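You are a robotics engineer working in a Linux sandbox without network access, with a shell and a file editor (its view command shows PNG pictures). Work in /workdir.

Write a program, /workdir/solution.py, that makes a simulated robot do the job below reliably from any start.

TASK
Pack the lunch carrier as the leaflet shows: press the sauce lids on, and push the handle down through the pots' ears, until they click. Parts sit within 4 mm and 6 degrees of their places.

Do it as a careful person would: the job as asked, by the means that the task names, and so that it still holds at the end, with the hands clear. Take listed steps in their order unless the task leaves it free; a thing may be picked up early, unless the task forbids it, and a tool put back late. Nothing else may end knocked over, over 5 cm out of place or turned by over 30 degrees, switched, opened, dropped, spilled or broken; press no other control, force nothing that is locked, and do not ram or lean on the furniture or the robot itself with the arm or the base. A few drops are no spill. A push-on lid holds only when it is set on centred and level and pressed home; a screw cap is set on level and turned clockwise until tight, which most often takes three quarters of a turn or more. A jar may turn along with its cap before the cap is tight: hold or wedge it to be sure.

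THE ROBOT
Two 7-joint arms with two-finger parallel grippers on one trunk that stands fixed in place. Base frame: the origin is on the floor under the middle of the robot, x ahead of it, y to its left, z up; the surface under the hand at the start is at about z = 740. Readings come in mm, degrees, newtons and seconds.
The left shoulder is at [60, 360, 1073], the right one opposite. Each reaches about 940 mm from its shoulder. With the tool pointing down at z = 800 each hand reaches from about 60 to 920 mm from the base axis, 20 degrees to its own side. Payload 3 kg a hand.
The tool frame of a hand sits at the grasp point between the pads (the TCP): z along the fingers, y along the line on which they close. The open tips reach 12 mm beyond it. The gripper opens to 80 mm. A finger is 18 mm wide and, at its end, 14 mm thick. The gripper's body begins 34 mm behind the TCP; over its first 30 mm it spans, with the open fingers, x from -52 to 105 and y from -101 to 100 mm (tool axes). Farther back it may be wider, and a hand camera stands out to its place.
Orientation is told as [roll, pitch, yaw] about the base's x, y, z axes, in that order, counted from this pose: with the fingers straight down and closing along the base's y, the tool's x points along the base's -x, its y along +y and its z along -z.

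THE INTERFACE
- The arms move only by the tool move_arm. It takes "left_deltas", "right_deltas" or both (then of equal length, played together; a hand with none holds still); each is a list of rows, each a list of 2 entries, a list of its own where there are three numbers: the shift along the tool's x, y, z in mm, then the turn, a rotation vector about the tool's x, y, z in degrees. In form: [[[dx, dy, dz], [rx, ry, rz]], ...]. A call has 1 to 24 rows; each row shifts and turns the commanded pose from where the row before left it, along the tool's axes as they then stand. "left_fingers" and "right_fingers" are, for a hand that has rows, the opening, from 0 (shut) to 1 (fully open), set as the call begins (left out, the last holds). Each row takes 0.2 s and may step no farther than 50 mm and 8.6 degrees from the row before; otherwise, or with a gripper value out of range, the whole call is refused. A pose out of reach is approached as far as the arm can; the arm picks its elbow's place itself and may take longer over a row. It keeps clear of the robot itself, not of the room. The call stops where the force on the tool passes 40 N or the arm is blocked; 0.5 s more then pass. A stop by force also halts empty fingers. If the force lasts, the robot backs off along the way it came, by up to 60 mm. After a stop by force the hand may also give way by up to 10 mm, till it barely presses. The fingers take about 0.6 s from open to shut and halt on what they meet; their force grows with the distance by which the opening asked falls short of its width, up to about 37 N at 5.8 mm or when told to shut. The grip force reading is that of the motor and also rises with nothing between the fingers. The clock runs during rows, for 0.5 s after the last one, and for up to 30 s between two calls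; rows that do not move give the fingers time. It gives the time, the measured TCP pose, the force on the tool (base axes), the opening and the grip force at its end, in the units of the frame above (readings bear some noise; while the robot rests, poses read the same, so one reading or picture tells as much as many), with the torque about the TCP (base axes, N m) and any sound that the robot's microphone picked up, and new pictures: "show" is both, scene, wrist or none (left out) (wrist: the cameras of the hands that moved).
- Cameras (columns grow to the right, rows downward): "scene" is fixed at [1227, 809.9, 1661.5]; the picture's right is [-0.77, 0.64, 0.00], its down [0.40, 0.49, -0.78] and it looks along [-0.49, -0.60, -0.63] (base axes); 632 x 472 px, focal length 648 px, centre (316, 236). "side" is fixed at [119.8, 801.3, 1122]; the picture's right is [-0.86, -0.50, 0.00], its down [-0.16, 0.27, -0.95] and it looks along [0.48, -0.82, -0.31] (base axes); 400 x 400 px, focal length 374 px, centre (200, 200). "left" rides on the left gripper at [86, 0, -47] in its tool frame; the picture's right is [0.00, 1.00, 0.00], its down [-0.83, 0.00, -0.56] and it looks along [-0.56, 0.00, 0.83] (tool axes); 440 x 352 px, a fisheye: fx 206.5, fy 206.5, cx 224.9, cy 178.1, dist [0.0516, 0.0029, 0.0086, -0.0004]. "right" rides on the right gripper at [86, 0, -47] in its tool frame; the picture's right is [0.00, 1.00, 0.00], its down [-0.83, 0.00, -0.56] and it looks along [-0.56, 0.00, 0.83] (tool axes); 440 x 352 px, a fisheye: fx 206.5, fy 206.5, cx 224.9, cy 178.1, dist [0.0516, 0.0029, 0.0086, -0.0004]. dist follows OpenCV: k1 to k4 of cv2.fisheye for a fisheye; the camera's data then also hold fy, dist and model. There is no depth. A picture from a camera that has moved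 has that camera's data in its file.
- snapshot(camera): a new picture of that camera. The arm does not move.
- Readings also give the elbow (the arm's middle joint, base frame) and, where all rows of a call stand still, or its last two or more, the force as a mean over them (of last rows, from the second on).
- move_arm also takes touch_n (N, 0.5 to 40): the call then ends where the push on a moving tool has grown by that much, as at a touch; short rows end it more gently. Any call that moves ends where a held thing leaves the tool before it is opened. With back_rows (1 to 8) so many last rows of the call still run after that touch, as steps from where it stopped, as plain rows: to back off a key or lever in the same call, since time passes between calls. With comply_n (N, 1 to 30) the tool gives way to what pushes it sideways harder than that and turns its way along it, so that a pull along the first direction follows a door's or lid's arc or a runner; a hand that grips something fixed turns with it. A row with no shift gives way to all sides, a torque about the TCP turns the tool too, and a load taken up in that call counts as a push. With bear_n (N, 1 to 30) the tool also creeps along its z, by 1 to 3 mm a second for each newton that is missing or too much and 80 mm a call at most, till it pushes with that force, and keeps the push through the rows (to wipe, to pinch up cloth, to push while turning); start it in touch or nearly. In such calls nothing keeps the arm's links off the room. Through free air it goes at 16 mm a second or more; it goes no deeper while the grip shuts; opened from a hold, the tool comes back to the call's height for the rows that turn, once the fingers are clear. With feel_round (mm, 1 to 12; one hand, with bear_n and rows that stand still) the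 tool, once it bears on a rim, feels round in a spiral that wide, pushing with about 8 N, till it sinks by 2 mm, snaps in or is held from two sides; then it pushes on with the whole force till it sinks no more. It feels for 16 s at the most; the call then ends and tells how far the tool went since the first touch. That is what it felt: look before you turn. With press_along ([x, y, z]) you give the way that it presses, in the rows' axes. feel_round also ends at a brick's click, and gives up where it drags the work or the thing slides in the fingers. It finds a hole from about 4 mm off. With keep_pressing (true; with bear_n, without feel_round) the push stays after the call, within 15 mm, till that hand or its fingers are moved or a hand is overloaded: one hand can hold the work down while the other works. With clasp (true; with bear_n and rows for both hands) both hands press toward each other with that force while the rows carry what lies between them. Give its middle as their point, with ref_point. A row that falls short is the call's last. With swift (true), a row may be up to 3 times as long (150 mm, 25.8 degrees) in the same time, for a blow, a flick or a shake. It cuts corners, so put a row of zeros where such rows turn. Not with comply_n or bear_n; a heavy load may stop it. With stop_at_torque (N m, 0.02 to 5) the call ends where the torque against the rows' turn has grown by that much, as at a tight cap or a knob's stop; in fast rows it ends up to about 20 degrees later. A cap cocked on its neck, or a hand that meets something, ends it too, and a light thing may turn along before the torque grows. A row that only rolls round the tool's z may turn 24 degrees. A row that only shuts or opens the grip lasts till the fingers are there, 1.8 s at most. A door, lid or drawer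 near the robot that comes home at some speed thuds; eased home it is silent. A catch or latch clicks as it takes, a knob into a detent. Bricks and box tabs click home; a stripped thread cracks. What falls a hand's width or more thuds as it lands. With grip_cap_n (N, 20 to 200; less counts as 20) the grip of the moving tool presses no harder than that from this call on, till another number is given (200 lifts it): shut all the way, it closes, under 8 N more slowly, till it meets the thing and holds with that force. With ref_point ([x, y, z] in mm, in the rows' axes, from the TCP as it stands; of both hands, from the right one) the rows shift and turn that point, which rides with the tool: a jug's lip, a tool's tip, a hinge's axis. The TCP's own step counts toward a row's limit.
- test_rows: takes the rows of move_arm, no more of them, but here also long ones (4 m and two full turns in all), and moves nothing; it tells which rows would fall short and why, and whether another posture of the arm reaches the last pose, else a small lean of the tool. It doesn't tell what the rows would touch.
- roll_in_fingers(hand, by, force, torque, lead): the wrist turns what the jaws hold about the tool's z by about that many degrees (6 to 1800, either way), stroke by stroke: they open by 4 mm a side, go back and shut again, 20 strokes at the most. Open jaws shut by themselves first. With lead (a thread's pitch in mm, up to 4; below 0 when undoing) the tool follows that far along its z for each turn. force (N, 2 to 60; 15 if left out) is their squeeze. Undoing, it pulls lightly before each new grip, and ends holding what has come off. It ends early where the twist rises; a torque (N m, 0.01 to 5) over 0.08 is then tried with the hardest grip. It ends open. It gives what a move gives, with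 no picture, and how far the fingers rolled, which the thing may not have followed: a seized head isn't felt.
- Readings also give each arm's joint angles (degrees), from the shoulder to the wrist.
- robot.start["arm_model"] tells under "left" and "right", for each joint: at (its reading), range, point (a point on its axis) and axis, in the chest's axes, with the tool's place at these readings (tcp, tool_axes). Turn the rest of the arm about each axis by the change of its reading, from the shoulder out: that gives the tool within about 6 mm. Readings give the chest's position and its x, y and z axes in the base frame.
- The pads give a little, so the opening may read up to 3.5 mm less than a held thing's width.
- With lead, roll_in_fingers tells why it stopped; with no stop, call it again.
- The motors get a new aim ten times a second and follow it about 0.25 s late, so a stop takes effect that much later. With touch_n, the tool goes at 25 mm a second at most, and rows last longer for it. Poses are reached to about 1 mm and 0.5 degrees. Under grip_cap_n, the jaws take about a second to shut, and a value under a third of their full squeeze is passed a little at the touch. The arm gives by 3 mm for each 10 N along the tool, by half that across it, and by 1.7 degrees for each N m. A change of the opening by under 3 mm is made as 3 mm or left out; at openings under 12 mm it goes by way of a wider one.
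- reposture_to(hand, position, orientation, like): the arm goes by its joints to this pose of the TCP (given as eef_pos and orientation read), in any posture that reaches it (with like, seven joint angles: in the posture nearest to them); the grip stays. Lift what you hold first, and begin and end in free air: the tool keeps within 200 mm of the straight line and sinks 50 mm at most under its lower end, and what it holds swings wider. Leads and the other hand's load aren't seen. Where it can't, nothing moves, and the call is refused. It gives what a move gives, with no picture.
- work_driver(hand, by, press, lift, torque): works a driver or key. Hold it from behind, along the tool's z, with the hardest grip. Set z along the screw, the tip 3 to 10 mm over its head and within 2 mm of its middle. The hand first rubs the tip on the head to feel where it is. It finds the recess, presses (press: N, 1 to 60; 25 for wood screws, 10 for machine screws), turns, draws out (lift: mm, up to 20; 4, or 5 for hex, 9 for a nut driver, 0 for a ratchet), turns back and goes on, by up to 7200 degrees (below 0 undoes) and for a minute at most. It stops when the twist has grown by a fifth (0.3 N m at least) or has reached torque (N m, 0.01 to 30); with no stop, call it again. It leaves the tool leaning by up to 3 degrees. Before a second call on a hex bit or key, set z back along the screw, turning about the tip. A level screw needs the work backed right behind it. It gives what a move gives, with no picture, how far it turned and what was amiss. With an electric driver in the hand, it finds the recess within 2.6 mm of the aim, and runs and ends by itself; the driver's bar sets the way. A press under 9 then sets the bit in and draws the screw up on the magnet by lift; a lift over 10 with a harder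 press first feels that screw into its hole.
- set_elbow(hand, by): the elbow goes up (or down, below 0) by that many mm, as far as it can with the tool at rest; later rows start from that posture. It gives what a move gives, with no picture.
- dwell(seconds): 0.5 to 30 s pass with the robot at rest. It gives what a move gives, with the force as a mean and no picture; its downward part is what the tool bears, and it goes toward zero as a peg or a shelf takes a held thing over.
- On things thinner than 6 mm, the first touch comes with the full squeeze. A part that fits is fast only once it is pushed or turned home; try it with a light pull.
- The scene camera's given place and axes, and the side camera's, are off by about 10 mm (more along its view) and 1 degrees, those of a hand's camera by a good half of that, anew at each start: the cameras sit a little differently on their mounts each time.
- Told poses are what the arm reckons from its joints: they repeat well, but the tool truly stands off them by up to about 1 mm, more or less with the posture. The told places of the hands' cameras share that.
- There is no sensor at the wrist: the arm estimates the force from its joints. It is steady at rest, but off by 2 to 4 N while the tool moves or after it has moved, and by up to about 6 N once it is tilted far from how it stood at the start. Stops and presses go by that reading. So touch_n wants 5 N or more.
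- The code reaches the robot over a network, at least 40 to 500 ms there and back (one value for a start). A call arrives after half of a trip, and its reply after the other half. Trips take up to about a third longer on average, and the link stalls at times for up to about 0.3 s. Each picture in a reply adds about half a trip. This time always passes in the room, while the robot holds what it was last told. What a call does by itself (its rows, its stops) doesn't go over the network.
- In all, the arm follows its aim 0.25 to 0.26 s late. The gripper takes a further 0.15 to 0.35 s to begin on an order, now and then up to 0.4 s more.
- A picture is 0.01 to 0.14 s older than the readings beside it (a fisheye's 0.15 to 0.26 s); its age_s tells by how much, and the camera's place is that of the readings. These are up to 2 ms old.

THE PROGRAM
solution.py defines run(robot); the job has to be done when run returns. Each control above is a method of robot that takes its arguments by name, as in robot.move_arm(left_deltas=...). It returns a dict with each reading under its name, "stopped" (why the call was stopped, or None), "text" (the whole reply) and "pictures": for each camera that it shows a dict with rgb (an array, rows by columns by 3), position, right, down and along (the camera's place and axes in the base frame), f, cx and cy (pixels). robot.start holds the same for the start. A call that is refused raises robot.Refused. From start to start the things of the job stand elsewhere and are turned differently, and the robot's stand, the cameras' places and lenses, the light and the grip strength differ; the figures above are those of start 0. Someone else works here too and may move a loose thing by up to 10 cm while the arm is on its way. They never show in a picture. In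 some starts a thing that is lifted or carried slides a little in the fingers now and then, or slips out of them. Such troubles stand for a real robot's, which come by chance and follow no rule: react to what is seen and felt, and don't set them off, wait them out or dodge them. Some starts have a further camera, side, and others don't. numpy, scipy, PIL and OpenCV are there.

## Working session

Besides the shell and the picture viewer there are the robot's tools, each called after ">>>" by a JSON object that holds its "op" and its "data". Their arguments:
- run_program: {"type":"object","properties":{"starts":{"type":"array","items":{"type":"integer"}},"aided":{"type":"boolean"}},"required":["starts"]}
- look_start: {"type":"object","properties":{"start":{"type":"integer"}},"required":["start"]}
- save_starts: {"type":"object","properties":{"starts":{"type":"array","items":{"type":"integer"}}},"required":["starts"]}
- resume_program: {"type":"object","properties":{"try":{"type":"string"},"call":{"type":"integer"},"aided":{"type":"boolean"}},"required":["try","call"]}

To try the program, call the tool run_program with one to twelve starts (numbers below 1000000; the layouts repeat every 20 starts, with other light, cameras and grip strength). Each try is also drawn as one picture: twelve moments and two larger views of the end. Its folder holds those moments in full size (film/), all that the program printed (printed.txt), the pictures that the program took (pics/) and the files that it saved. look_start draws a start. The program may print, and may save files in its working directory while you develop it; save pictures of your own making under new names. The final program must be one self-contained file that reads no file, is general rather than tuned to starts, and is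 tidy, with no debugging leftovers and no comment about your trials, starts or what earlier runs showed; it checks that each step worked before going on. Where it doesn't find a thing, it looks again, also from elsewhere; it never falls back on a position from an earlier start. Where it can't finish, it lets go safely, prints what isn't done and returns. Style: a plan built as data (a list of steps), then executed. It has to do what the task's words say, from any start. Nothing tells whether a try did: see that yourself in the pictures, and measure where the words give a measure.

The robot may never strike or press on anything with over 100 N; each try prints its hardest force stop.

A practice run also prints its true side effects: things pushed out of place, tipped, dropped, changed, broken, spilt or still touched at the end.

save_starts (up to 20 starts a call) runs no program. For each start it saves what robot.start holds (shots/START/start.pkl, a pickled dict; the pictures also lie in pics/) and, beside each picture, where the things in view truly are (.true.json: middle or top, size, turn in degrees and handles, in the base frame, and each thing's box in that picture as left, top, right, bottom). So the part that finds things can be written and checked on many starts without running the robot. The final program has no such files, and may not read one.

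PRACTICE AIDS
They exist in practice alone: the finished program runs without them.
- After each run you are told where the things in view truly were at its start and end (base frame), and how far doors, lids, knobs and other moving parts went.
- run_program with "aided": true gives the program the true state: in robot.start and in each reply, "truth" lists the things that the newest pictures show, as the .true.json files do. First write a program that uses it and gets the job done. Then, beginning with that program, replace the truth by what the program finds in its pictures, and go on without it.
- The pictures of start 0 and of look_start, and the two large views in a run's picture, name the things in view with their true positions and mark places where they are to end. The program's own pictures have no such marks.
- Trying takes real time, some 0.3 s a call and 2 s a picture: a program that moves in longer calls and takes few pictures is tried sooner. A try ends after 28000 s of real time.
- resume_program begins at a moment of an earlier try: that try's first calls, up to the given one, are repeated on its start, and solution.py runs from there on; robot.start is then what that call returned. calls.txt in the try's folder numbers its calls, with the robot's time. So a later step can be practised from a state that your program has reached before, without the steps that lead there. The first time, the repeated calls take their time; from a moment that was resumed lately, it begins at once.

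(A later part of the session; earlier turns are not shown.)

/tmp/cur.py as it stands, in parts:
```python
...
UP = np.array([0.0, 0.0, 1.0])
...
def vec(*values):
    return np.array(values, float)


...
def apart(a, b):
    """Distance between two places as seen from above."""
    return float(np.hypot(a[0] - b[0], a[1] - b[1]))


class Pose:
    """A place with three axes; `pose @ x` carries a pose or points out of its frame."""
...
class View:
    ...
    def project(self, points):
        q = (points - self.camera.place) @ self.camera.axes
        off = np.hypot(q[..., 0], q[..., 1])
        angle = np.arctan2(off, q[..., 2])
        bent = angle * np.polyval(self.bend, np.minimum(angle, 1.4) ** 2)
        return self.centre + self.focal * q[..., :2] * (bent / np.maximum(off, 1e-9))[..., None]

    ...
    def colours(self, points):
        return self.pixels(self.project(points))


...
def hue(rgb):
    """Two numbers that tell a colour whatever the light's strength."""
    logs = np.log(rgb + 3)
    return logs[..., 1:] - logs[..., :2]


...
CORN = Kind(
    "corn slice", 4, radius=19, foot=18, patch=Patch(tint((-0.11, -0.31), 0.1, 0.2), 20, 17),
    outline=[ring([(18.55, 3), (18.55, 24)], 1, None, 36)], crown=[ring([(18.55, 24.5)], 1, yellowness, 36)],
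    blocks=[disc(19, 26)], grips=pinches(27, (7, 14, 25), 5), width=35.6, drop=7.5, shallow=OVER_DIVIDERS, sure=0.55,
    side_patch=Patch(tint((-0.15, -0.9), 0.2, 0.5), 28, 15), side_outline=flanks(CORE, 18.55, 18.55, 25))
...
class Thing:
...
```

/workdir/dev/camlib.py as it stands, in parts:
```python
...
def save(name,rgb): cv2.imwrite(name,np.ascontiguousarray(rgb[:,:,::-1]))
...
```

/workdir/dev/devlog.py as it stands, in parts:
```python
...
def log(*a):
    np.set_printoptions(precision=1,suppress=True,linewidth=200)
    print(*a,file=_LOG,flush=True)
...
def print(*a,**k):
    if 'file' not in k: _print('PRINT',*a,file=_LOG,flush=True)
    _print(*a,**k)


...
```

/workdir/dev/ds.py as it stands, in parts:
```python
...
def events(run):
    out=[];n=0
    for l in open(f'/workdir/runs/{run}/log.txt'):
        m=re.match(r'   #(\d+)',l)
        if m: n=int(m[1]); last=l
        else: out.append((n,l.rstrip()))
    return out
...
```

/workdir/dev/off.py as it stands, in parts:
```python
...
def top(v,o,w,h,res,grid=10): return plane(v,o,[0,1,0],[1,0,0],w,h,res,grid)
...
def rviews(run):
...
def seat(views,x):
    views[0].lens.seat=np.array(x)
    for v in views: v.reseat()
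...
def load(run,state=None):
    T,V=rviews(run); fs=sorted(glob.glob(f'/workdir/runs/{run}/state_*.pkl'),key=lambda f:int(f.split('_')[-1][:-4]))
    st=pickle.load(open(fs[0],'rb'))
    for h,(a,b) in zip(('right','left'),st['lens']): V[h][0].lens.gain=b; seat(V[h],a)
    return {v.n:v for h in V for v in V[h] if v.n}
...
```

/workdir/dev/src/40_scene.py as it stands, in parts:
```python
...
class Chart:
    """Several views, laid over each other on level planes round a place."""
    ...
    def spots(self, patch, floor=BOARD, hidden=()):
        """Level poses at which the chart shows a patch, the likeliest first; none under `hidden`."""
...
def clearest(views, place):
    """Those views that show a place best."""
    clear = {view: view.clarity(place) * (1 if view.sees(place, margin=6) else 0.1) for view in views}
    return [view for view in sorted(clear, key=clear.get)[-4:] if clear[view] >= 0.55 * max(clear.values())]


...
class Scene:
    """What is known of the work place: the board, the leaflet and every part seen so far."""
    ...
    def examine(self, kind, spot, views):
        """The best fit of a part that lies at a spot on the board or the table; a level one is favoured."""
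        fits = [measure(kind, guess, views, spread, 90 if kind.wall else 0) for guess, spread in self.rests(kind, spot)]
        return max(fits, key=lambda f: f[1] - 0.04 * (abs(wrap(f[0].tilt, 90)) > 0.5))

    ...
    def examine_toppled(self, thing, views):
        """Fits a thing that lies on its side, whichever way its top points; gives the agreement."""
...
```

>>> {"op": "run_program", "data": {"starts": [1200,1203,1206,1209,1211,1214], "aided": true}}

```text
start 1200: the program ran to its end; ended at 609 s after 269 calls; force stops 0; side effects: none; picture: runs/036_start1200/film.png
truly, at the start (base frame, mm): blue carrier pot middle [640.0, -50.0, 773.0], turned -90.0 degrees; yellow carrier pot middle [683.0, 125.0, 773.0], turned -90.0 degrees; green carrier pot middle [522.0, 125.0, 773.0], turned -90.0 degrees; red carrier lid middle [727.0, 352.0, 763.0], turned 135.0 degrees; boiled potato middle [747.0, -168.0, 764.0], turned 87.0 degrees; corn cob slice middle [560.0, -175.0, 761.0], turned -90.0 degrees; boiled potato middle [821.0, -339.0, 756.0], turned 177.0 degrees; corn cob slice middle [738.0, -222.0, 761.0], turned 3.0 degrees; boiled potato middle [647.0, -175.0, 764.0], turned 10.0 degrees; corn cob slice middle [488.0, -175.0, 761.0], turned -90.0 degrees; boiled potato middle [468.0, -329.0, 764.0], turned 87.0 degrees; corn cob slice middle [488.0, -243.0, 761.0], turned -90.0 degrees; chilli sauce cup middle [560.0, 335.0, 762.0], turned -90.0 degrees; chilli sauce cup middle [560.0, 260.0, 762.0], turned -90.0 degrees; sauce cup lid middle [492.0, 397.0, 749.0], turned 92.0 degrees; sauce cup lid middle [449.0, 247.0, 752.0], turned -78.0 degrees
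truly, at the end (base frame, mm): blue carrier pot middle [640.0, -50.0, 773.0], turned -90.0 degrees; yellow carrier pot middle [683.0, 125.0, 773.0], turned -90.0 degrees; green carrier pot middle [522.0, 125.0, 773.0], turned -90.0 degrees; red carrier lid middle [727.0, 352.0, 763.0], turned 135.0 degrees; boiled potato middle [747.0, -168.0, 764.0], turned 87.0 degrees; corn cob slice middle [605.0, -385.0, 766.0], turned 60.0 degrees; boiled potato middle [821.0, -339.0, 756.0], turned 177.0 degrees; corn cob slice middle [705.0, -241.0, 761.0], turned 4.0 degrees; boiled potato middle [647.0, -175.0, 764.0], turned 10.0 degrees; corn cob slice middle [488.0, -175.0, 761.0], turned -90.0 degrees; boiled potato middle [468.0, -329.0, 764.0], turned 87.0 degrees; corn cob slice middle [488.0, -243.0, 761.0], turned -90.0 degrees; chilli sauce cup middle [579.0, 332.0, 762.0], turned -90.0 degrees; chilli sauce cup middle [480.0, -67.0, 762.0], turned -59.0 degrees; sauce cup lid middle [492.0, 397.0, 749.0], turned 92.0 degrees; sauce cup lid middle [449.0, 247.0, 752.0], turned -78.0 degrees
sauce cup known 2 toppled 1
sauce cup known 2 toppled 0
sauce cup known 2 toppled 1
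right the left hand did not arrive: stopped in row 6 (left hand): the held thing left the tool; the commanded pose is now the measured one
sauce cup known 2 toppled 0
topple the right hand did not arrive: out of reach
corn slice known 4 toppled 0
corn slice known 3 toppled 0

start 1203: the program ran to its end; ended at 505 s after 222 calls; force stops 0; side effects: none; picture: runs/036_start1203/film.png
truly, at the start (base frame, mm): blue carrier pot middle [640.0, -100.0, 773.0], turned -90.0 degrees; yellow carrier pot middle [683.0, 75.0, 773.0], turned -90.0 degrees; green carrier pot middle [470.0, -44.0, 773.0], turned -69.0 degrees; red carrier lid middle [748.0, 314.0, 763.0], turned 178.0 degrees; boiled potato middle [718.0, -226.0, 764.0], turned -90.0 degrees; corn cob slice middle [560.0, -225.0, 761.0], turned -90.0 degrees; boiled potato middle [718.0, -294.0, 764.0], turned -40.0 degrees; corn cob slice middle [649.0, -302.0, 761.0], turned -10.0 degrees; boiled potato middle [647.0, -225.0, 764.0], turned 10.0 degrees; corn cob slice middle [488.0, -225.0, 761.0], turned -90.0 degrees; boiled potato middle [805.0, -379.0, 756.0], turned 154.0 degrees; corn cob slice middle [555.0, -312.0, 761.0], turned -28.0 degrees; chilli sauce cup middle [458.0, 343.0, 758.0], turned 43.0 degrees; chilli sauce cup middle [556.0, 272.0, 762.0], turned -28.0 degrees; sauce cup lid middle [521.0, 103.0, 752.0], turned 145.0 degrees; sauce cup lid middle [485.0, 210.0, 752.0], turned -90.0 degrees
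truly, at the end (base frame, mm): blue carrier pot middle [640.0, -100.0, 773.0], turned -90.0 degrees; yellow carrier pot middle [683.0, 75.0, 773.0], turned -90.0 degrees; green carrier pot middle [470.0, -44.0, 773.0], turned -69.0 degrees; red carrier lid middle [748.0, 314.0, 763.0], turned 178.0 degrees; boiled potato middle [718.0, -226.0, 764.0], turned -90.0 degrees; corn cob slice middle [601.0, -408.0, 766.0], turned 180.0 degrees; boiled potato middle [718.0, -294.0, 764.0], turned -40.0 degrees; corn cob slice middle [649.0, -302.0, 761.0], turned -10.0 degrees; boiled potato middle [647.0, -225.0, 764.0], turned 10.0 degrees; corn cob slice middle [488.0, -225.0, 761.0], turned -90.0 degrees; boiled potato middle [805.0, -379.0, 756.0], turned 154.0 degrees; corn cob slice middle [551.0, -295.0, 766.0], turned -13.0 degrees; chilli sauce cup middle [530.0, -445.0, 762.0], turned 157.0 degrees; chilli sauce cup middle [579.0, 261.0, 762.0], turned 16.0 degrees; sauce cup lid middle [521.0, 103.0, 752.0], turned 145.0 degrees; sauce cup lid middle [485.0, 210.0, 752.0], turned -90.0 degrees
sauce cup known 2 toppled 1
sauce cup known 2 toppled 0
sauce cup known 2 toppled 1
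sauce cup known 2 toppled 0
corn slice known 4 toppled 0
corn slice known 4 toppled 0

start 1206: the program ran to its end; ended at 728 s after 310 calls; force stops 0; side effects: none; picture: runs/036_start1206/film.png
truly, at the start (base frame, mm): blue carrier pot middle [640.0, -150.0, 773.0], turned -90.0 degrees; yellow carrier pot middle [683.0, 25.0, 773.0], turned -90.0 degrees; green carrier pot middle [522.0, 25.0, 773.0], turned -90.0 degrees; red carrier lid middle [745.0, 205.0, 763.0], turned -107.0 degrees; boiled potato middle [718.0, -276.0, 764.0], turned -90.0 degrees; corn cob slice middle [560.0, -275.0, 761.0], turned -90.0 degrees; boiled potato middle [627.0, -363.0, 764.0], turned 32.0 degrees; corn cob slice middle [705.0, -368.0, 761.0], turned -173.0 degrees; boiled potato middle [647.0, -275.0, 764.0], turned 10.0 degrees; corn cob slice middle [546.0, -369.0, 761.0], turned -136.0 degrees; boiled potato middle [459.0, -426.0, 764.0], turned -172.0 degrees; corn cob slice middle [509.0, -298.0, 761.0], turned 87.0 degrees; chilli sauce cup middle [560.0, 235.0, 762.0], turned -90.0 degrees; chilli sauce cup middle [618.0, 159.0, 762.0], turned 61.0 degrees; sauce cup lid middle [485.0, 235.0, 752.0], turned -90.0 degrees; sauce cup lid middle [485.0, 160.0, 752.0], turned -90.0 degrees
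truly, at the end (base frame, mm): blue carrier pot middle [640.0, -150.0, 773.0], turned -90.0 degrees; yellow carrier pot middle [683.0, 25.0, 773.0], turned -90.0 degrees; green carrier pot middle [522.0, 25.0, 773.0], turned -90.0 degrees; red carrier lid middle [745.0, 205.0, 763.0], turned -107.0 degrees; boiled potato middle [718.0, -276.0, 764.0], turned -90.0 degrees; corn cob slice middle [560.0, -275.0, 761.0], turned -90.0 degrees; boiled potato middle [627.0, -363.0, 764.0], turned 32.0 degrees; corn cob slice middle [560.0, -485.0, 761.0], turned 45.0 degrees; boiled potato middle [647.0, -275.0, 764.0], turned 10.0 degrees; corn cob slice middle [490.0, -343.0, 761.0], turned -129.0 degrees; boiled potato middle [459.0, -426.0, 764.0], turned -172.0 degrees; corn cob slice middle [509.0, -298.0, 761.0], turned 87.0 degrees; chilli sauce cup middle [604.0, 239.0, 762.0], turned 76.0 degrees; chilli sauce cup middle [478.0, -185.0, 762.0], turned 155.0 degrees; sauce cup lid middle [485.0, 235.0, 752.0], turned -90.0 degrees; sauce cup lid middle [485.0, 160.0, 752.0], turned -90.0 degrees
topple the left hand did not arrive: stopped in row 1 (left hand): the held thing left the tool; the commanded pose is now the measured one
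sauce cup known 2 toppled 1
sauce cup known 2 toppled 0
sauce cup known 2 toppled 1
sauce cup known 2 toppled 0
topple the fingers missed the corn slice
corn slice known 4 toppled 0
corn slice known 4 toppled 1
right the toppled corn slice does not lie as it was seen
corn slice known 4 toppled 1
right the toppled corn slice does not lie as it was seen
corn slice known 4 toppled 1
right the toppled corn slice does not lie as it was seen
corn slice known 4 toppled 1

start 1209: the program ran to its end; ended at 527 s after 224 calls; force stops 0; side effects: none; picture: runs/036_start1209/film.png
truly, at the start (base frame, mm): blue carrier pot middle [606.0, -58.0, 773.0], turned -170.0 degrees; yellow carrier pot middle [683.0, 125.0, 773.0], turned -90.0 degrees; green carrier pot middle [522.0, 125.0, 773.0], turned -90.0 degrees; red carrier lid middle [755.0, 330.0, 763.0], turned 67.0 degrees; boiled potato middle [825.0, -345.0, 757.0], turned 170.0 degrees; corn cob slice middle [560.0, -175.0, 761.0], turned -90.0 degrees; boiled potato middle [674.0, -245.0, 764.0], turned -86.0 degrees; corn cob slice middle [751.0, -178.0, 761.0], turned -25.0 degrees; boiled potato middle [647.0, -175.0, 764.0], turned 10.0 degrees; corn cob slice middle [475.0, -174.0, 761.0], turned -157.0 degrees; boiled potato middle [598.0, -249.0, 764.0], turned 11.0 degrees; corn cob slice middle [540.0, -235.0, 761.0], turned 2.0 degrees; chilli sauce cup middle [560.0, 335.0, 762.0], turned -90.0 degrees; chilli sauce cup middle [573.0, 273.0, 762.0], turned -78.0 degrees; sauce cup lid middle [454.0, 397.0, 749.0], turned 85.0 degrees; sauce cup lid middle [475.0, 259.0, 752.0], turned -145.0 degrees
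truly, at the end (base frame, mm): blue carrier pot middle [606.0, -58.0, 773.0], turned -170.0 degrees; yellow carrier pot middle [683.0, 125.0, 773.0], turned -90.0 degrees; green carrier pot middle [522.0, 125.0, 773.0], turned -90.0 degrees; red carrier lid middle [755.0, 330.0, 763.0], turned 67.0 degrees; boiled potato middle [825.0, -345.0, 757.0], turned 170.0 degrees; corn cob slice middle [606.0, -417.0, 761.0], turned -117.0 degrees; boiled potato middle [674.0, -245.0, 764.0], turned -86.0 degrees; corn cob slice middle [524.0, -417.0, 761.0], turned 43.0 degrees; boiled potato middle [647.0, -175.0, 764.0], turned 10.0 degrees; corn cob slice middle [475.0, -174.0, 761.0], turned -157.0 degrees; boiled potato middle [598.0, -249.0, 764.0], turned 11.0 degrees; corn cob slice middle [540.0, -235.0, 761.0], turned 2.0 degrees; chilli sauce cup middle [529.0, 335.0, 762.0], turned -89.0 degrees; chilli sauce cup middle [630.0, 287.0, 762.0], turned -38.0 degrees; sauce cup lid middle [454.0, 397.0, 749.0], turned 85.0 degrees; sauce cup lid middle [475.0, 259.0, 752.0], turned -145.0 degrees
sauce cup known 2 toppled 1
sauce cup known 2 toppled 0
sauce cup known 2 toppled 1
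sauce cup known 2 toppled 0
corn slice known 4 toppled 0
corn slice known 4 toppled 0

start 1211: the program ran to its end; ended at 619 s after 238 calls; force stops 0; side effects: none; picture: runs/036_start1211/film.png
truly, at the start (base frame, mm): blue carrier pot middle [640.0, -200.0, 773.0], turned -90.0 degrees; yellow carrier pot middle [683.0, -25.0, 773.0], turned -90.0 degrees; green carrier pot middle [522.0, -25.0, 773.0], turned -90.0 degrees; red carrier lid middle [754.0, 202.0, 763.0], turned -117.0 degrees; boiled potato middle [818.0, -463.0, 756.0], turned -31.0 degrees; corn cob slice middle [576.0, -355.0, 761.0], turned -82.0 degrees; boiled potato middle [582.0, -419.0, 764.0], turned -62.0 degrees; corn cob slice middle [470.0, -511.0, 761.0], turned -129.0 degrees; boiled potato middle [647.0, -325.0, 764.0], turned 10.0 degrees; corn cob slice middle [488.0, -325.0, 761.0], turned -90.0 degrees; boiled potato middle [646.0, -392.0, 764.0], turned 60.0 degrees; corn cob slice middle [461.0, -433.0, 761.0], turned 103.0 degrees; chilli sauce cup middle [560.0, 185.0, 762.0], turned -90.0 degrees; chilli sauce cup middle [560.0, 110.0, 762.0], turned -90.0 degrees; sauce cup lid middle [485.0, 185.0, 752.0], turned -90.0 degrees; sauce cup lid middle [485.0, 110.0, 752.0], turned -90.0 degrees
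truly, at the end (base frame, mm): blue carrier pot middle [640.0, -200.0, 773.0], turned -90.0 degrees; yellow carrier pot middle [683.0, -25.0, 773.0], turned -90.0 degrees; green carrier pot middle [522.0, -25.0, 773.0], turned -90.0 degrees; red carrier lid middle [754.0, 202.0, 763.0], turned -117.0 degrees; boiled potato middle [818.0, -463.0, 756.0], turned -31.0 degrees; corn cob slice middle [559.0, -533.0, 766.0], turned -4.0 degrees; boiled potato middle [582.0, -419.0, 764.0], turned -62.0 degrees; corn cob slice middle [470.0, -511.0, 761.0], turned -129.0 degrees; boiled potato middle [647.0, -325.0, 764.0], turned 10.0 degrees; corn cob slice middle [538.0, -288.0, 761.0], turned -90.0 degrees; boiled potato middle [646.0, -392.0, 764.0], turned 60.0 degrees; corn cob slice middle [461.0, -433.0, 761.0], turned 103.0 degrees; chilli sauce cup middle [603.0, 187.0, 762.0], turned -169.0 degrees; chilli sauce cup middle [551.0, -21.0, 772.0], turned -149.0 degrees; sauce cup lid middle [485.0, 185.0, 752.0], turned -90.0 degrees; sauce cup lid middle [485.0, 110.0, 752.0], turned -90.0 degrees
topple the left hand did not arrive: stopped in row 11 (left hand): the held thing left the tool; the commanded pose is now the measured one
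sauce cup known 1 toppled 0
topple the left hand did not arrive: stopped in row 6 (left hand): the held thing left the tool; the commanded pose is now the measured one
sauce cup known 1 toppled 0
topple the fingers missed the corn slice
corn slice known 4 toppled 0
corn slice known 4 toppled 0

start 1214: the program ran to its end; ended at 517 s after 220 calls; force stops 0; side effects: none; picture: runs/036_start1214/film.png
truly, at the start (base frame, mm): blue carrier pot middle [585.0, -46.0, 773.0], turned -178.0 degrees; yellow carrier pot middle [683.0, 125.0, 773.0], turned -90.0 degrees; green carrier pot middle [522.0, 125.0, 773.0], turned -90.0 degrees; red carrier lid middle [762.0, 328.0, 763.0], turned 102.0 degrees; boiled potato middle [718.0, -176.0, 764.0], turned -90.0 degrees; corn cob slice middle [461.0, -332.0, 761.0], turned 29.0 degrees; boiled potato middle [753.0, -291.0, 764.0], turned 50.0 degrees; corn cob slice middle [584.0, -239.0, 761.0], turned 169.0 degrees; boiled potato middle [647.0, -175.0, 764.0], turned 10.0 degrees; corn cob slice middle [488.0, -175.0, 761.0], turned -90.0 degrees; boiled potato middle [646.0, -243.0, 764.0], turned 60.0 degrees; corn cob slice middle [508.0, -262.0, 761.0], turned -176.0 degrees; chilli sauce cup middle [635.0, 351.0, 762.0], turned 81.0 degrees; chilli sauce cup middle [560.0, 260.0, 762.0], turned -90.0 degrees; sauce cup lid middle [447.0, 376.0, 750.0], turned -133.0 degrees; sauce cup lid middle [466.0, 253.0, 752.0], turned 96.0 degrees
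truly, at the end (base frame, mm): blue carrier pot middle [585.0, -46.0, 773.0], turned -178.0 degrees; yellow carrier pot middle [683.0, 125.0, 773.0], turned -90.0 degrees; green carrier pot middle [522.0, 125.0, 773.0], turned -90.0 degrees; red carrier lid middle [762.0, 328.0, 763.0], turned 102.0 degrees; boiled potato middle [718.0, -176.0, 764.0], turned -90.0 degrees; corn cob slice middle [526.0, -390.0, 766.0], turned 0.0 degrees; boiled potato middle [753.0, -291.0, 764.0], turned 50.0 degrees; corn cob slice middle [635.0, -392.0, 761.0], turned 171.0 degrees; boiled potato middle [647.0, -175.0, 764.0], turned 10.0 degrees; corn cob slice middle [488.0, -175.0, 761.0], turned -90.0 degrees; boiled potato middle [644.0, -272.0, 764.0], turned 58.0 degrees; corn cob slice middle [508.0, -262.0, 761.0], turned -176.0 degrees; chilli sauce cup middle [629.0, 330.0, 762.0], turned 59.0 degrees; chilli sauce cup middle [530.0, 330.0, 762.0], turned -124.0 degrees; sauce cup lid middle [447.0, 376.0, 750.0], turned -133.0 degrees; sauce cup lid middle [466.0, 253.0, 752.0], turned 96.0 degrees
sauce cup known 2 toppled 1
sauce cup known 2 toppled 0
sauce cup known 2 toppled 1
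sauce cup known 2 toppled 0
corn slice known 4 toppled 0
corn slice known 4 toppled 0
```

```bash
cd /workdir/dev; for s in 1200 1206; do echo == $s; grep -v '^   #' ../runs/036_start$s/log.txt | grep -v "FOLLOW\|^SCENE.*seats" | sed 's/  */ /g' | sed -E 's/^(SCENE) .*(corn slice.*corn slice[^ ]* [^a-z]*y[^ ]*).*/\1 \2/' | cut -c1-190 | tail -32; done; cat ds.py | head -40; cat rec.py | head -40
```

```text
== 1200
TAG survey sauce cup
SCENE corn slice[ 488.9 -174.9 747.9]y-0.0t0.0 corn slice[ 489.1 -242.9 747.9]y0.0t0.0
TRUTH [([579.0, 332.0, 762.0], 0), ([480.0, -67.0, 762.0], 0)]
PRINT sauce cup known 2 toppled 0
TAG topple corn slice[ 738.2 -222.3 748.1]y-0.0t0.0
ROLL 90 -> 69 right cost 93 corn slice[ 738.2 -222.3 748.1]y-0.0t0.0 pick [ 738.2 -222.3 772.5]rpy[ 0. 0. 30.] put [ 601.6 -391. 771.7]rpy[ 0. -25. 0.]
ROLL 90 -> 113 right cost 75 corn slice[ 738.2 -222.3 748.1]y-0.0t0.0 pick [ 737.4 -223.7 772.3]rpy[ 0. -12. 60.] put [ 600.5 -388.4 770.5]rpy[ 0. 40. 150.]
ROLL 90 -> 63 right cost 67 corn slice[ 738.2 -222.3 748.1]y-0.0t0.0 pick [ 739.9 -225.2 771.7]rpy[ 0. -25. 120.] put [ 600.5 -388.4 770.5]rpy[ 0. 40. 150.]
ROLL 90 -> 90 right cost 60 corn slice[ 738.2 -222.3 748.1]y-0.0t0.0 pick [ 738.2 -227.4 770.6]rpy[ 0. 40. -90.] put [ 601.6 -391. 771.7]rpy[ 0. -25. 0.]
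TAG take right cost 60 corn slice[ 738.2 -222.3 748.1]y-0.0t0.0 pick [ 738.2 -227.4 770.6]rpy[ 0. 40. -90.] put [ 601.6 -391. 771.7]rpy[ 0. -25. 0.]
TOOK True corn slice[ 739. -222. 748.1]y-90.0t0.0 | true-est [-0. 0. 24.9] tilt 0
PRINT topple the right hand did not arrive: out of reach
TAG aside [ 705. -241. 748.]y-90.0t0.0
LOWER short 0.3 end [ 705. -241. 748.]y-90.0t0.0 is [ 705. -241.3 749.7]y-89.8t0.2
TAG survey corn slice
SCENE corn slice[ 489.2 -174.9 747.9]y-0.0t0.0 corn slice[ 489.2 -242.7 748. ]y0.0t0.0
TRUTH [([560.0, -175.0, 761.0], 0), ([705.0, -241.0, 761.0], 0), ([488.0, -175.0, 761.0], 0), ([488.0, -243.0, 761.0], 0)]
PRINT corn slice known 4 toppled 0
TAG topple corn slice[ 561. -174.9 747.9]y0.0t0.0
ROLL 90 -> 133 right cost 76 corn slice[ 561. -174.9 747.9]y0.0t0.0 pick [ 559.5 -175.8 772.1]rpy[ 0. -12. 30.] put [ 600.5 -388.4 770.5]rpy[ 0. 40. 150.]
ROLL 90 -> 50 right cost 89 corn slice[ 561. -174.9 747.9]y0.0t0.0 pick [ 561. -174.9 772.3]rpy[ 0. 0. 180.] put [ 600.5 -388.4 770.5]rpy[ 0. 40. 150.]
ROLL 90 -> 57 right cost 79 corn slice[ 561. -174.9 747.9]y0.0t0.0 pick [ 562.6 -174. 772.1]rpy[ 0. 14. 30.] put [ 601.6 -391. 771.7]rpy[ 0. -25. 0.]
ROLL 90 -> 90 right cost 64 corn slice[ 561. -174.9 747.9]y0.0t0.0 pick [ 561. -178.3 771.5]rpy[ -0. -25. 90.] put [ 600.5 -388.4 770.5]rpy[ 0. 40. 150.]
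TAG take right cost 64 corn slice[ 561. -174.9 747.9]y0.0t0.0 pick [ 561. -178.3 771.5]rpy[ -0. -25. 90.] put [ 600.5 -388.4 770.5]rpy[ 0. 40. 150.]
TOOK True corn slice[ 560.8 -175.2 748.1]y-90.0t0.1 | true-est [ 0.2 0.2 24.9] tilt 0
TAG survey corn slice
TOPPLED 0.67 corn slice[844.1 1.7 742.2]y101.4t0.0 n1 | true-est [-139.1 -242.7 5.8] tilt 0
TOPPLED 0.57 corn slice[844.3 2.4 742.2]y-93.6t0.0 n3 | true-est [-139.3 -243.4 5.8] tilt 0
TOPPLED 0.46 corn slice[857.2 5.4 742.7]y-79.5t0.0 n4 | true-est [-152.2 -246.4 5.3] tilt 0
SCENE corn slice[ 489.2 -174.7 747.9]y0.0t0.0 corn slice[ 489.1 -242.8 747.9]y0.0t0.0
TRUTH [([605.0, -385.0, 766.0], 90), ([705.0, -241.0, 761.0], 0), ([488.0, -175.0, 761.0], 0), ([488.0, -243.0, 761.0], 0)]
PRINT corn slice known 3 toppled 0
== 1206
TOPPLED 0.94 corn slice[ 539.3 -485.8 750. ]y-153.9t0.0 n2 | true-est [-0.3 -1.2 3. ] tilt 90
SCENE corn slice[ 560. -273.8 748. ]y0.0t0.0 sauce lid[486.4 161.9 747.5]y0.0t0.0 sauce lid[486.3 236.9 747.8]y-0.0t0.0 sauce cup[ 478. -183.5 748. ]y0.0t0.0 sauce cup[604.9 241.5 748. ]y0.0
TRUTH [([560.0, -275.0, 761.0], 0), ([539.0, -487.0, 766.0], 90), ([490.0, -343.0, 761.0], 0), ([509.0, -298.0, 761.0], 0)]
PRINT corn slice known 4 toppled 1
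ROLL 90 -> 144 right cost 62 corn slice[ 539.3 -485.8 750. ]y-153.9t0.0 pick [ 536.3 -487.2 773.6]rpy[ 0. -25. 26.] put [ 559.5 -484.4 770.5]rpy[ 0. 40. 30.]
TAG take right cost 62 corn slice[ 539.3 -485.8 750. ]y-153.9t0.0 pick [ 536.3 -487.2 773.6]rpy[ 0. -25. 26.] put [ 559.5 -484.4 770.5]rpy[ 0. 40. 30.]
TOPPLED 0.70 corn slice[ 540.1 -485.3 750.5]y25.1t0.0 n1 | true-est [-1.1 -1.7 2.5] tilt 90
PRINT right the toppled corn slice does not lie as it was seen
TAG survey corn slice
TOPPLED 0.64 corn slice[ 863.8 -133.4 742.6]y116.8t0.0 n2 | true-est [-303.8 -141.6 5.4] tilt 0
TOPPLED 0.95 corn slice[ 539.5 -485.3 750.1]y-153.3t0.0 n2 | true-est [-0.5 -1.7 2.9] tilt 90
SCENE corn slice[ 560. -273.4 748. ]y-0.0t0.0 sauce lid[486.3 162. 747.6]y0.0t0.0 sauce lid[486.6 236.7 747.8]y-0.0t0.0 sauce cup[ 478. -183.4 748.1]y-0.0t0.0 sauce cup[605.1 241.4 747.9]y0.
TRUTH [([560.0, -275.0, 761.0], 0), ([539.0, -487.0, 766.0], 90), ([490.0, -343.0, 761.0], 0), ([509.0, -298.0, 761.0], 0)]
PRINT corn slice known 4 toppled 1
ROLL 90 -> 135 right cost 69 corn slice[ 539.5 -485.3 750.1]y-153.3t0.0 pick [ 538. -486.1 774.4]rpy[ -0. -12. 27.] put [ 559.5 -484.4 770.5]rpy[ 0. 40. 30.]
TAG take right cost 69 corn slice[ 539.5 -485.3 750.1]y-153.3t0.0 pick [ 538. -486.1 774.4]rpy[ -0. -12. 27.] put [ 559.5 -484.4 770.5]rpy[ 0. 40. 30.]
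TOPPLED 0.70 corn slice[ 540.7 -485.1 750.4]y-154.9t0.0 n1 | true-est [-1.7 -1.9 2.6] tilt 90
TOPPLED 0.70 corn slice[ 540.5 -485. 750.9]y25.2t0.0 n2 | true-est [-1.5 -2. 2.1] tilt 90
PRINT right the toppled corn slice does not lie as it was seen
TAG survey corn slice
TOPPLED 0.63 corn slice[ 863.4 -133.6 742.6]y120.0t0.0 n2 | true-est [-303.4 -141.4 5.4] tilt 0
TOPPLED 0.96 corn slice[ 539.4 -485.7 749.6]y-154.6t0.0 n2 | true-est [-0.4 -1.3 3.4] tilt 90
SCENE corn slice[ 559.8 -273.5 748.1]y-0.0t0.0 sauce lid[486.3 161.6 747.6]y0.0t0.0 sauce lid[486.5 236.6 747.8]y0.0t0.0 sauce cup[ 477.9 -183.3 748.1]y-0.0t0.0 sauce cup[605.1 241.2 747.9]y
TRUTH [([560.0, -275.0, 761.0], 0), ([539.0, -487.0, 766.0], 90), ([490.0, -343.0, 761.0], 0), ([509.0, -298.0, 761.0], 0)]
PRINT corn slice known 4 toppled 1
ROLL 90 -> 145 right cost 77 corn slice[ 539.4 -485.7 749.6]y-154.6t0.0 pick [ 536.3 -487.2 773.3]rpy[ 0. -25. 25.] put [ 559.5 -484.4 770.5]rpy[ 0. 40. 30.]
TAG take right cost 77 corn slice[ 539.4 -485.7 749.6]y-154.6t0.0 pick [ 536.3 -487.2 773.3]rpy[ 0. -25. 25.] put [ 559.5 -484.4 770.5]rpy[ 0. 40. 30.]
TOPPLED 0.71 corn slice[ 540.7 -484.9 750.5]y-154.1t0.0 n1 | true-est [-1.7 -2.1 2.5] tilt 90
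TOPPLED 0.72 corn slice[ 540.3 -485.1 751.4]y-154.6t0.0 n2 | true-est [-1.3 -1.9 1.6] tilt 90
TOOK True corn slice[ 540.3 -485.1 751.4]y-154.6t0.0 | true-est [-1.3 -0.9 27.6] tilt 90
TAG aside [ 542.1 -494.4 757.5]y-150.0t65.0
LOWER short -0.2 end [ 542.1 -494.4 757.5]y-150.0t65.0 is [ 542.3 -494.5 758.8]y-150.7t65.1
# collects, from aided runs, every grasp: first sight, later views, true poses
from off import *
import re
NM={'blue pot':'blue','yellow pot':'yellow','green pot':'green','red lid':'red','potato':'potato','corn slice':'corn','sauce cup':'chilli','sauce lid':'cup lid','handle':'handle'}
MID={'potato':16.4,'corn slice':13,'sauce cup':14,'sauce lid':4.5,'red lid':15.5}
K={k.name:k for k in KINDS}
def tru(v,kind,near):
    T=[t for t in v.truth or [] if NM[kind.name] in t['name']]
    return min(T,key=lambda t:length(vec(*t['centre'])-near)) if T else None
def events(run):
    out=[];n=0
    for l in open(f'/workdir/runs/{run}/log.txt'):
        m=re.match(r'   #(\d+)',l)
        if m: n=int(m[1]); last=l
        else: out.append((n,l.rstrip()))
    return out
def nums(s): return vec(*map(float,re.findall(r'-?\d+\.?\d*',s)))
def grasps(run,A):
    G=[];cur=None
    for n,l in events(run):
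        m=re.match(r'TOOK True ([a-z ]+)\[(.*?)\]y(\S+?)t(\S+)',l)
        if m:
            f=max(k for k in A if k<=n); kind=K[m[1]]
            cur=dict(run=run,kind=kind,first=A[f],pose=upright(nums(m[2]),float(m[3])),tilt=float(m[4]),later=[],touched=False); G.append(cur)
        if l.startswith(('LOWER','THREAD')) and cur: cur['touched']=True
        if l.startswith('HOLD') and cur: cur['later'].append((A[n],l,cur['touched']))
    return G
RUNS=[os.path.basename(p) for p in sorted(glob.glob('/workdir/runs/015_*'))]
if __name__=="__main__" and len(sys.argv)<2:
  for run in RUNS:
    A=load(run)
    for g in grasps(run,A):
        k=g['kind']; f=g['first']; c=g['pose']@(UP*MID.get(k.name,25)); t0=tru(f,k,c)
        if not t0: continue
        c0=f.hand_pose.inverse@vec(*t0['centre'])
        for v,l,touched in g['later']:
            t1=tru(v,k,v.hand_pose@c0)
            if not t1 or touched: continue
            d=v.hand_pose.inverse@vec(*t1['centre'])-c0
            est=nums(re.search(r'slide\(tool\) \[(.*?)\]',l)[1])
import glob, pickle, re, cv2, numpy as np
def load(run):
    run=glob.glob(f'/workdir/runs/*{run}')[-1] if not run.startswith('/') else run
    out=[]; f=open(run+'/replies.pkl','rb')
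    while True:
        try: out.append(pickle.load(f))
        except EOFError: break
    files={c:sorted(glob.glob(f'{run}/pics/*_{c}.png'),key=lambda p:int(p.split('/')[-1].split('_')[0])) for c in ('left','right','scene','side')}
    tags={}; tag=None
    for l in open(run+'/log.txt'):
        if l.startswith('TAG'): tag=l[4:].strip()
        m=re.match(r'\s+#(\d+)',l)
        if m: tags[int(m.group(1))]=tag
    for n,name,kw,r in out:
        r['tag']=tags.get(n); r['n']=n
        for c,p in (r.get('pictures') or {}).items():
            if files[c] and not (n==0 and not files[c][0].split('/')[-1].startswith('000')):
                p['file']=files[c].pop(0); p['rgb']=cv2.imread(p['file'])[:,:,::-1].copy()
    return out
```

```bash
cd /workdir/dev; cat off.py; cat > t_top2.py <<'EOF'
from off import *
from ds import events
from PIL import Image
rows=[]
for run in sorted(glob.glob('/workdir/runs/036_*')):
    run=os.path.basename(run); A=load(run); ev=events(run); sc=Scene(Pose((600,-100,748)),Pose((830,-100,740))); sc.board.half=(400,900)
    starts=[n for n,l in ev if l.startswith('TAG survey corn')]
    ks=[k for k in A if k>starts[-1]][:6]; vs=[A[k] for k in ks]
    for t in vs[0].truth+[q for v in vs[1:] for q in v.truth]:
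        if 'corn' not in t['name'] or any(r[0]==run and apart(r[1],t['centre'])<3 for r in rows): continue
        c=vec(*t['centre']); cv=clearest(vs,c); p,a=sc.examine(CORN,Pose((*c[:2],748)),cv); th=Thing(CORN,Pose(c)); b=sc.examine_toppled(th,cv)
        ch=Chart(vs,c,(60,60)); s1=[np.round(s.place[:2]-c[:2]) for s in ch.spots(CORN.patch)][:1]; s2=[np.round(s.place[:2]-c[:2]) for s in ch.spots(CORN.side_patch)][:1]
        v=cv[-1]; top=hue(v.colours(c+(t['tilt']>45)*5*UP+13*UP+vec((0,0,0),(4,0,0),(-4,0,0),(0,4,0),(0,-4,0)))).mean(0)
        rows.append((run,c,t['tilt'],v)); print(run[-4:],c,t['tilt'],f'up {a:.2f} side {b:.2f}',s1,s2,top.round(2))
out=[]
for run,c,tilt,v in sorted(rows,key=lambda r:-r[2])[:12]:
    im=cv2.resize(np.array(v.rgb,np.uint8),None,fx=4,fy=4,interpolation=cv2.INTER_CUBIC); q=(v.project(c)*4).astype(int); out.append(np.pad(im,((100,100),(100,100),(0,0)))[q[1]:q[1]+200,q[0]:q[0]+200])
Image.fromarray(np.vstack([np.hstack(out[:6]),np.hstack(out[6:12])])).save('/workdir/v/top.png')
EOF
python3 t_top2.py
```

```text
import glob, json, os, sys, pickle, numpy as np, cv2, time
import camlib, rec
src=''.join(open(f).read() for f in sorted(glob.glob('/workdir/dev/src/*.py')))
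open('/tmp/sol_off.py','w').write(src)
exec(compile(src,'/tmp/sol_off.py','exec'),globals())
np.set_printoptions(precision=2,suppress=True,linewidth=200)
def canvas(v,sc=2): return cv2.resize(np.clip(v.rgb*v.lens.gain,0,255).astype(np.uint8),None,fx=sc,fy=sc,interpolation=cv2.INTER_CUBIC)
def dots(im,uv,col,sc=2,r=1):
    for p in np.asarray(uv).reshape(-1,2):
        if np.all(np.abs(p)<5000): cv2.circle(im,(int(round(((p[0]+.5)*sc-.5)*16)),int(round(((p[1]+.5)*sc-.5)*16))),int(r*16),col,-1,cv2.LINE_AA,4)
def montage(name,ims,cols):
    h=max(i.shape[0] for i in ims); w=max(i.shape[1] for i in ims)
    ims=[cv2.copyMakeBorder(i,0,h-i.shape[0],0,w-i.shape[1],cv2.BORDER_CONSTANT) for i in ims]
    while len(ims)%cols: ims.append(np.zeros_like(ims[0]))
    camlib.save(f'/workdir/v/{name}.png',np.vstack([np.hstack(ims[i:i+cols]) for i in range(0,len(ims),cols)]))
def plane(v,o,ex,ey,w,h,res,grid=10):
    gx,gy=np.meshgrid(np.arange(-w/2,w/2,res),np.arange(-h/2,h/2,res))
    im=np.clip(v.colours(np.asarray(o,float)+gx[...,None]*np.asarray(ex)+gy[...,None]*np.asarray(ey)),0,255).astype(np.uint8).copy()
    if grid:
        for g in np.arange(-(w//2//grid)*grid,w/2+1,grid):
            for k in np.arange(-(h//2//grid)*grid,h/2+1,grid):
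                cv2.circle(im,(int(round((g+w/2)/res)),int(round((k+h/2)/res))),2 if (g==0 or k==0) else 1,(0,255,255),-1)
    return im
def top(v,o,w,h,res,grid=10): return plane(v,o,[0,1,0],[1,0,0],w,h,res,grid)
def overlay(v,outline,pose,sc=2,crop=None,text=None,im=None):
    im=canvas(v,sc) if im is None else im; P=[]
    for s in outline:
        e=Edges(v,s,pose,2); uv=v.project(pose@e.points); P.append(uv)
        dots(im,uv[e.good],(0,255,0),sc,1); dots(im,uv[e.visible&~e.good],(255,0,255),sc,1)
    if crop:
        c=(np.concatenate(P).mean(0)*sc).astype(int); im=cv2.getRectSubPix(im,(crop,crop),(float(c[0]),float(c[1])))
    if text: cv2.putText(im,text,(3,14),0,.45,(255,255,0),1)
    return im
def rviews(run):
    R=rec.load(run); out={}
    for h in ('right','left'):
        L=Lens(); out[h]=[]
        for n,name,kw,r in R:
            if 'rgb' in (r.get('pictures') or {}).get(h,{}):
                ro,pi,ya=r[h+'_orientation']
                v=View(r['pictures'][h],Pose(r[h+'_eef_pos'],attitude(ya,pi,ro)),r[h+'_finger_gap'],L); v.tag=r['tag'] or 'start'; v.n=n; v.truth=r.get('truth'); v.hand=h; out[h].append(v)
        if out[h]: L.balance(out[h][1:4] or out[h])
    return R[0][3].get('truth'),out
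def seat(views,x):
    views[0].lens.seat=np.array(x)
    for v in views: v.reseat()
def tpose(t):
    return upright(vec(*t['centre'][:2],t['centre'][2]-t['size'][2]/2),t['yaw'])
def load(run,state=None):
    T,V=rviews(run); fs=sorted(glob.glob(f'/workdir/runs/{run}/state_*.pkl'),key=lambda f:int(f.split('_')[-1][:-4]))
    st=pickle.load(open(fs[0],'rb'))
    for h,(a,b) in zip(('right','left'),st['lens']): V[h][0].lens.gain=b; seat(V[h],a)
    return {v.n:v for h in V for v in V[h] if v.n}
def scene_at(run,n):
    fs=sorted(glob.glob(f'/workdir/runs/{run}/state_*.pkl'),key=lambda f:int(f.split('_')[-1][:-4]))
    st=pickle.load(open([f for f in fs if int(f.split('_')[-1][:-4])<=n][-1],'rb')); K={k.name:k for k in KINDS}
    s=Scene(Pose(),Pose()); s.board.top,s.leaflet.top=(Pose(*b) for b in st['blocks'])
    s.things=[Thing(K[n],Pose(p,a),*k) for n,p,a,*k in st['things']]; return sTraceback (most recent call last):
  File "/workdir/dev/t_top2.py", line 6, in <module>
    run=os.path.basename(run); A=load(run); ev=events(run); sc=Scene(Pose((600,-100,748)),Pose((830,-100,740))); sc.board.half=(400,900)
                                 ~~~~^^^^^
  File "/workdir/dev/off.py", line 51, in load
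    st=pickle.load(open(fs[0],'rb'))
                        ~~^^^
IndexError: list index out of range
```

View /workdir/v/top.png

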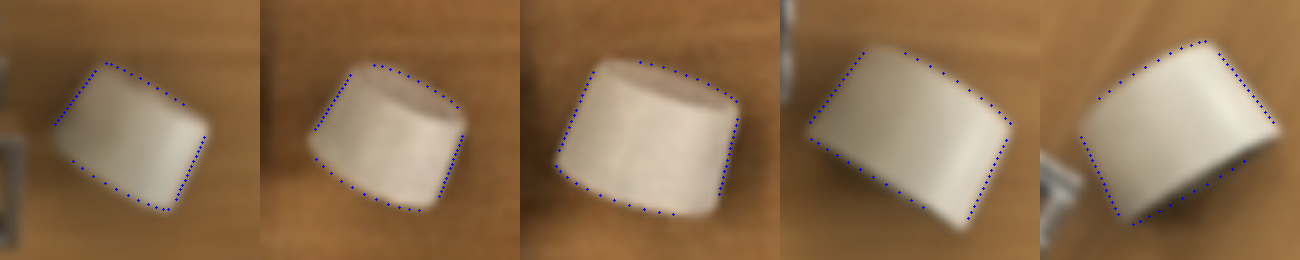

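```bash
cd /workdir/dev; cat >> off.py <<'EOF'
def load2(run):
    import re
    T,V=rviews(run); l=[l for l in open(f'/workdir/runs/{run}/log.txt') if 'seats' in l][0].split('seats')[1]
    x=vec(*map(float,re.findall(r'-?\d+\.?\d*',l))).reshape(2,6)
    for h,a in zip(('right','left'),x): seat(V[h],a)
    return {v.n:v for h in V for v in V[h] if v.n}
EOF
sed -i 's/A=load(run)/A=load2(run)/' t_top2.py; python3 t_top2.py
```

```text
1200 [ 605. -385.  766.] 90 up 0.50 side 0.90 [array([3., 0.])] [] [-0.14 -0.38]
1200 [ 705. -241.  761.] 0 up 0.91 side 0.70 [array([0., 0.])] [] [-0.06 -0.17]
1200 [ 488. -175.  761.] 0 up 0.78 side 0.64 [array([3., 0.])] [] [-0.07 -0.18]
1200 [ 488. -243.  761.] 0 up 0.81 side 0.64 [array([0., 0.])] [] [-0.08 -0.19]
1203 [ 601. -408.  766.] 90 up 0.64 side 0.89 [array([-3.,  0.])] [] [-0.15 -0.44]
1203 [ 649. -302.  761.] 0 up 0.84 side 0.72 [array([0., 0.])] [] [-0.07 -0.18]
1203 [ 488. -225.  761.] 0 up 0.75 side 0.67 [array([0., 0.])] [] [-0.08 -0.18]
1203 [ 551. -295.  766.] 90 up 0.59 side 0.88 [array([-3.,  0.])] [] [-0.14 -0.42]
1206 [ 560. -275.  761.] 0 up 0.69 side 0.70 [array([-3.,  0.])] [array([15., 15.])] [-0.1  -0.19]
1206 [ 539. -487.  766.] 90 up 0.57 side 0.86 [array([3., 0.])] [] [-0.15 -0.4 ]
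1206 [ 490. -343.  761.] 0 up 0.84 side 0.67 [array([0., 0.])] [] [-0.1  -0.21]
1206 [ 509. -298.  761.] 0 up 0.73 side 0.60 [array([-21., -45.])] [] [-0.08 -0.19]
1209 [ 606. -417.  761.] 0 up 0.83 side 0.68 [array([-3.,  0.])] [] [-0.11 -0.21]
1209 [ 524. -417.  761.] 0 up 0.88 side 0.72 [array([0., 0.])] [] [-0.11 -0.22]
1209 [ 475. -174.  761.] 0 up 0.68 side 0.60 [array([0., 0.])] [] [-0.08 -0.17]
1209 [ 540. -235.  761.] 0 up 0.67 side 0.67 [array([0., 0.])] [] [-0.08 -0.18]
1211 [ 559. -533.  766.] 90 up 0.57 side 0.82 [array([0., 0.])] [] [-0.13 -0.38]
1211 [ 470. -511.  761.] 0 up 0.75 side 0.68 [array([0., 0.])] [] [-0.08 -0.2 ]
1211 [ 538. -288.  761.] 0 up 0.91 side 0.73 [array([ 0., -3.])] [] [-0.07 -0.18]
1211 [ 461. -433.  761.] 0 up 0.75 side 0.72 [array([0., 0.])] [] [-0.09 -0.21]
1214 [ 526. -390.  766.] 90 up 0.65 side 0.79 [array([ 0., -3.])] [] [-0.14 -0.36]
1214 [ 635. -392.  761.] 0 up 0.85 side 0.70 [array([0., 0.])] [] [-0.08 -0.19]
1214 [ 488. -175.  761.] 0 up 0.82 side 0.63 [array([0., 0.])] [] [-0.07 -0.17]
1214 [ 508. -262.  761.] 0 up 0.78 side 0.72 [array([0., 0.])] [] [-0.08 -0.18]
```

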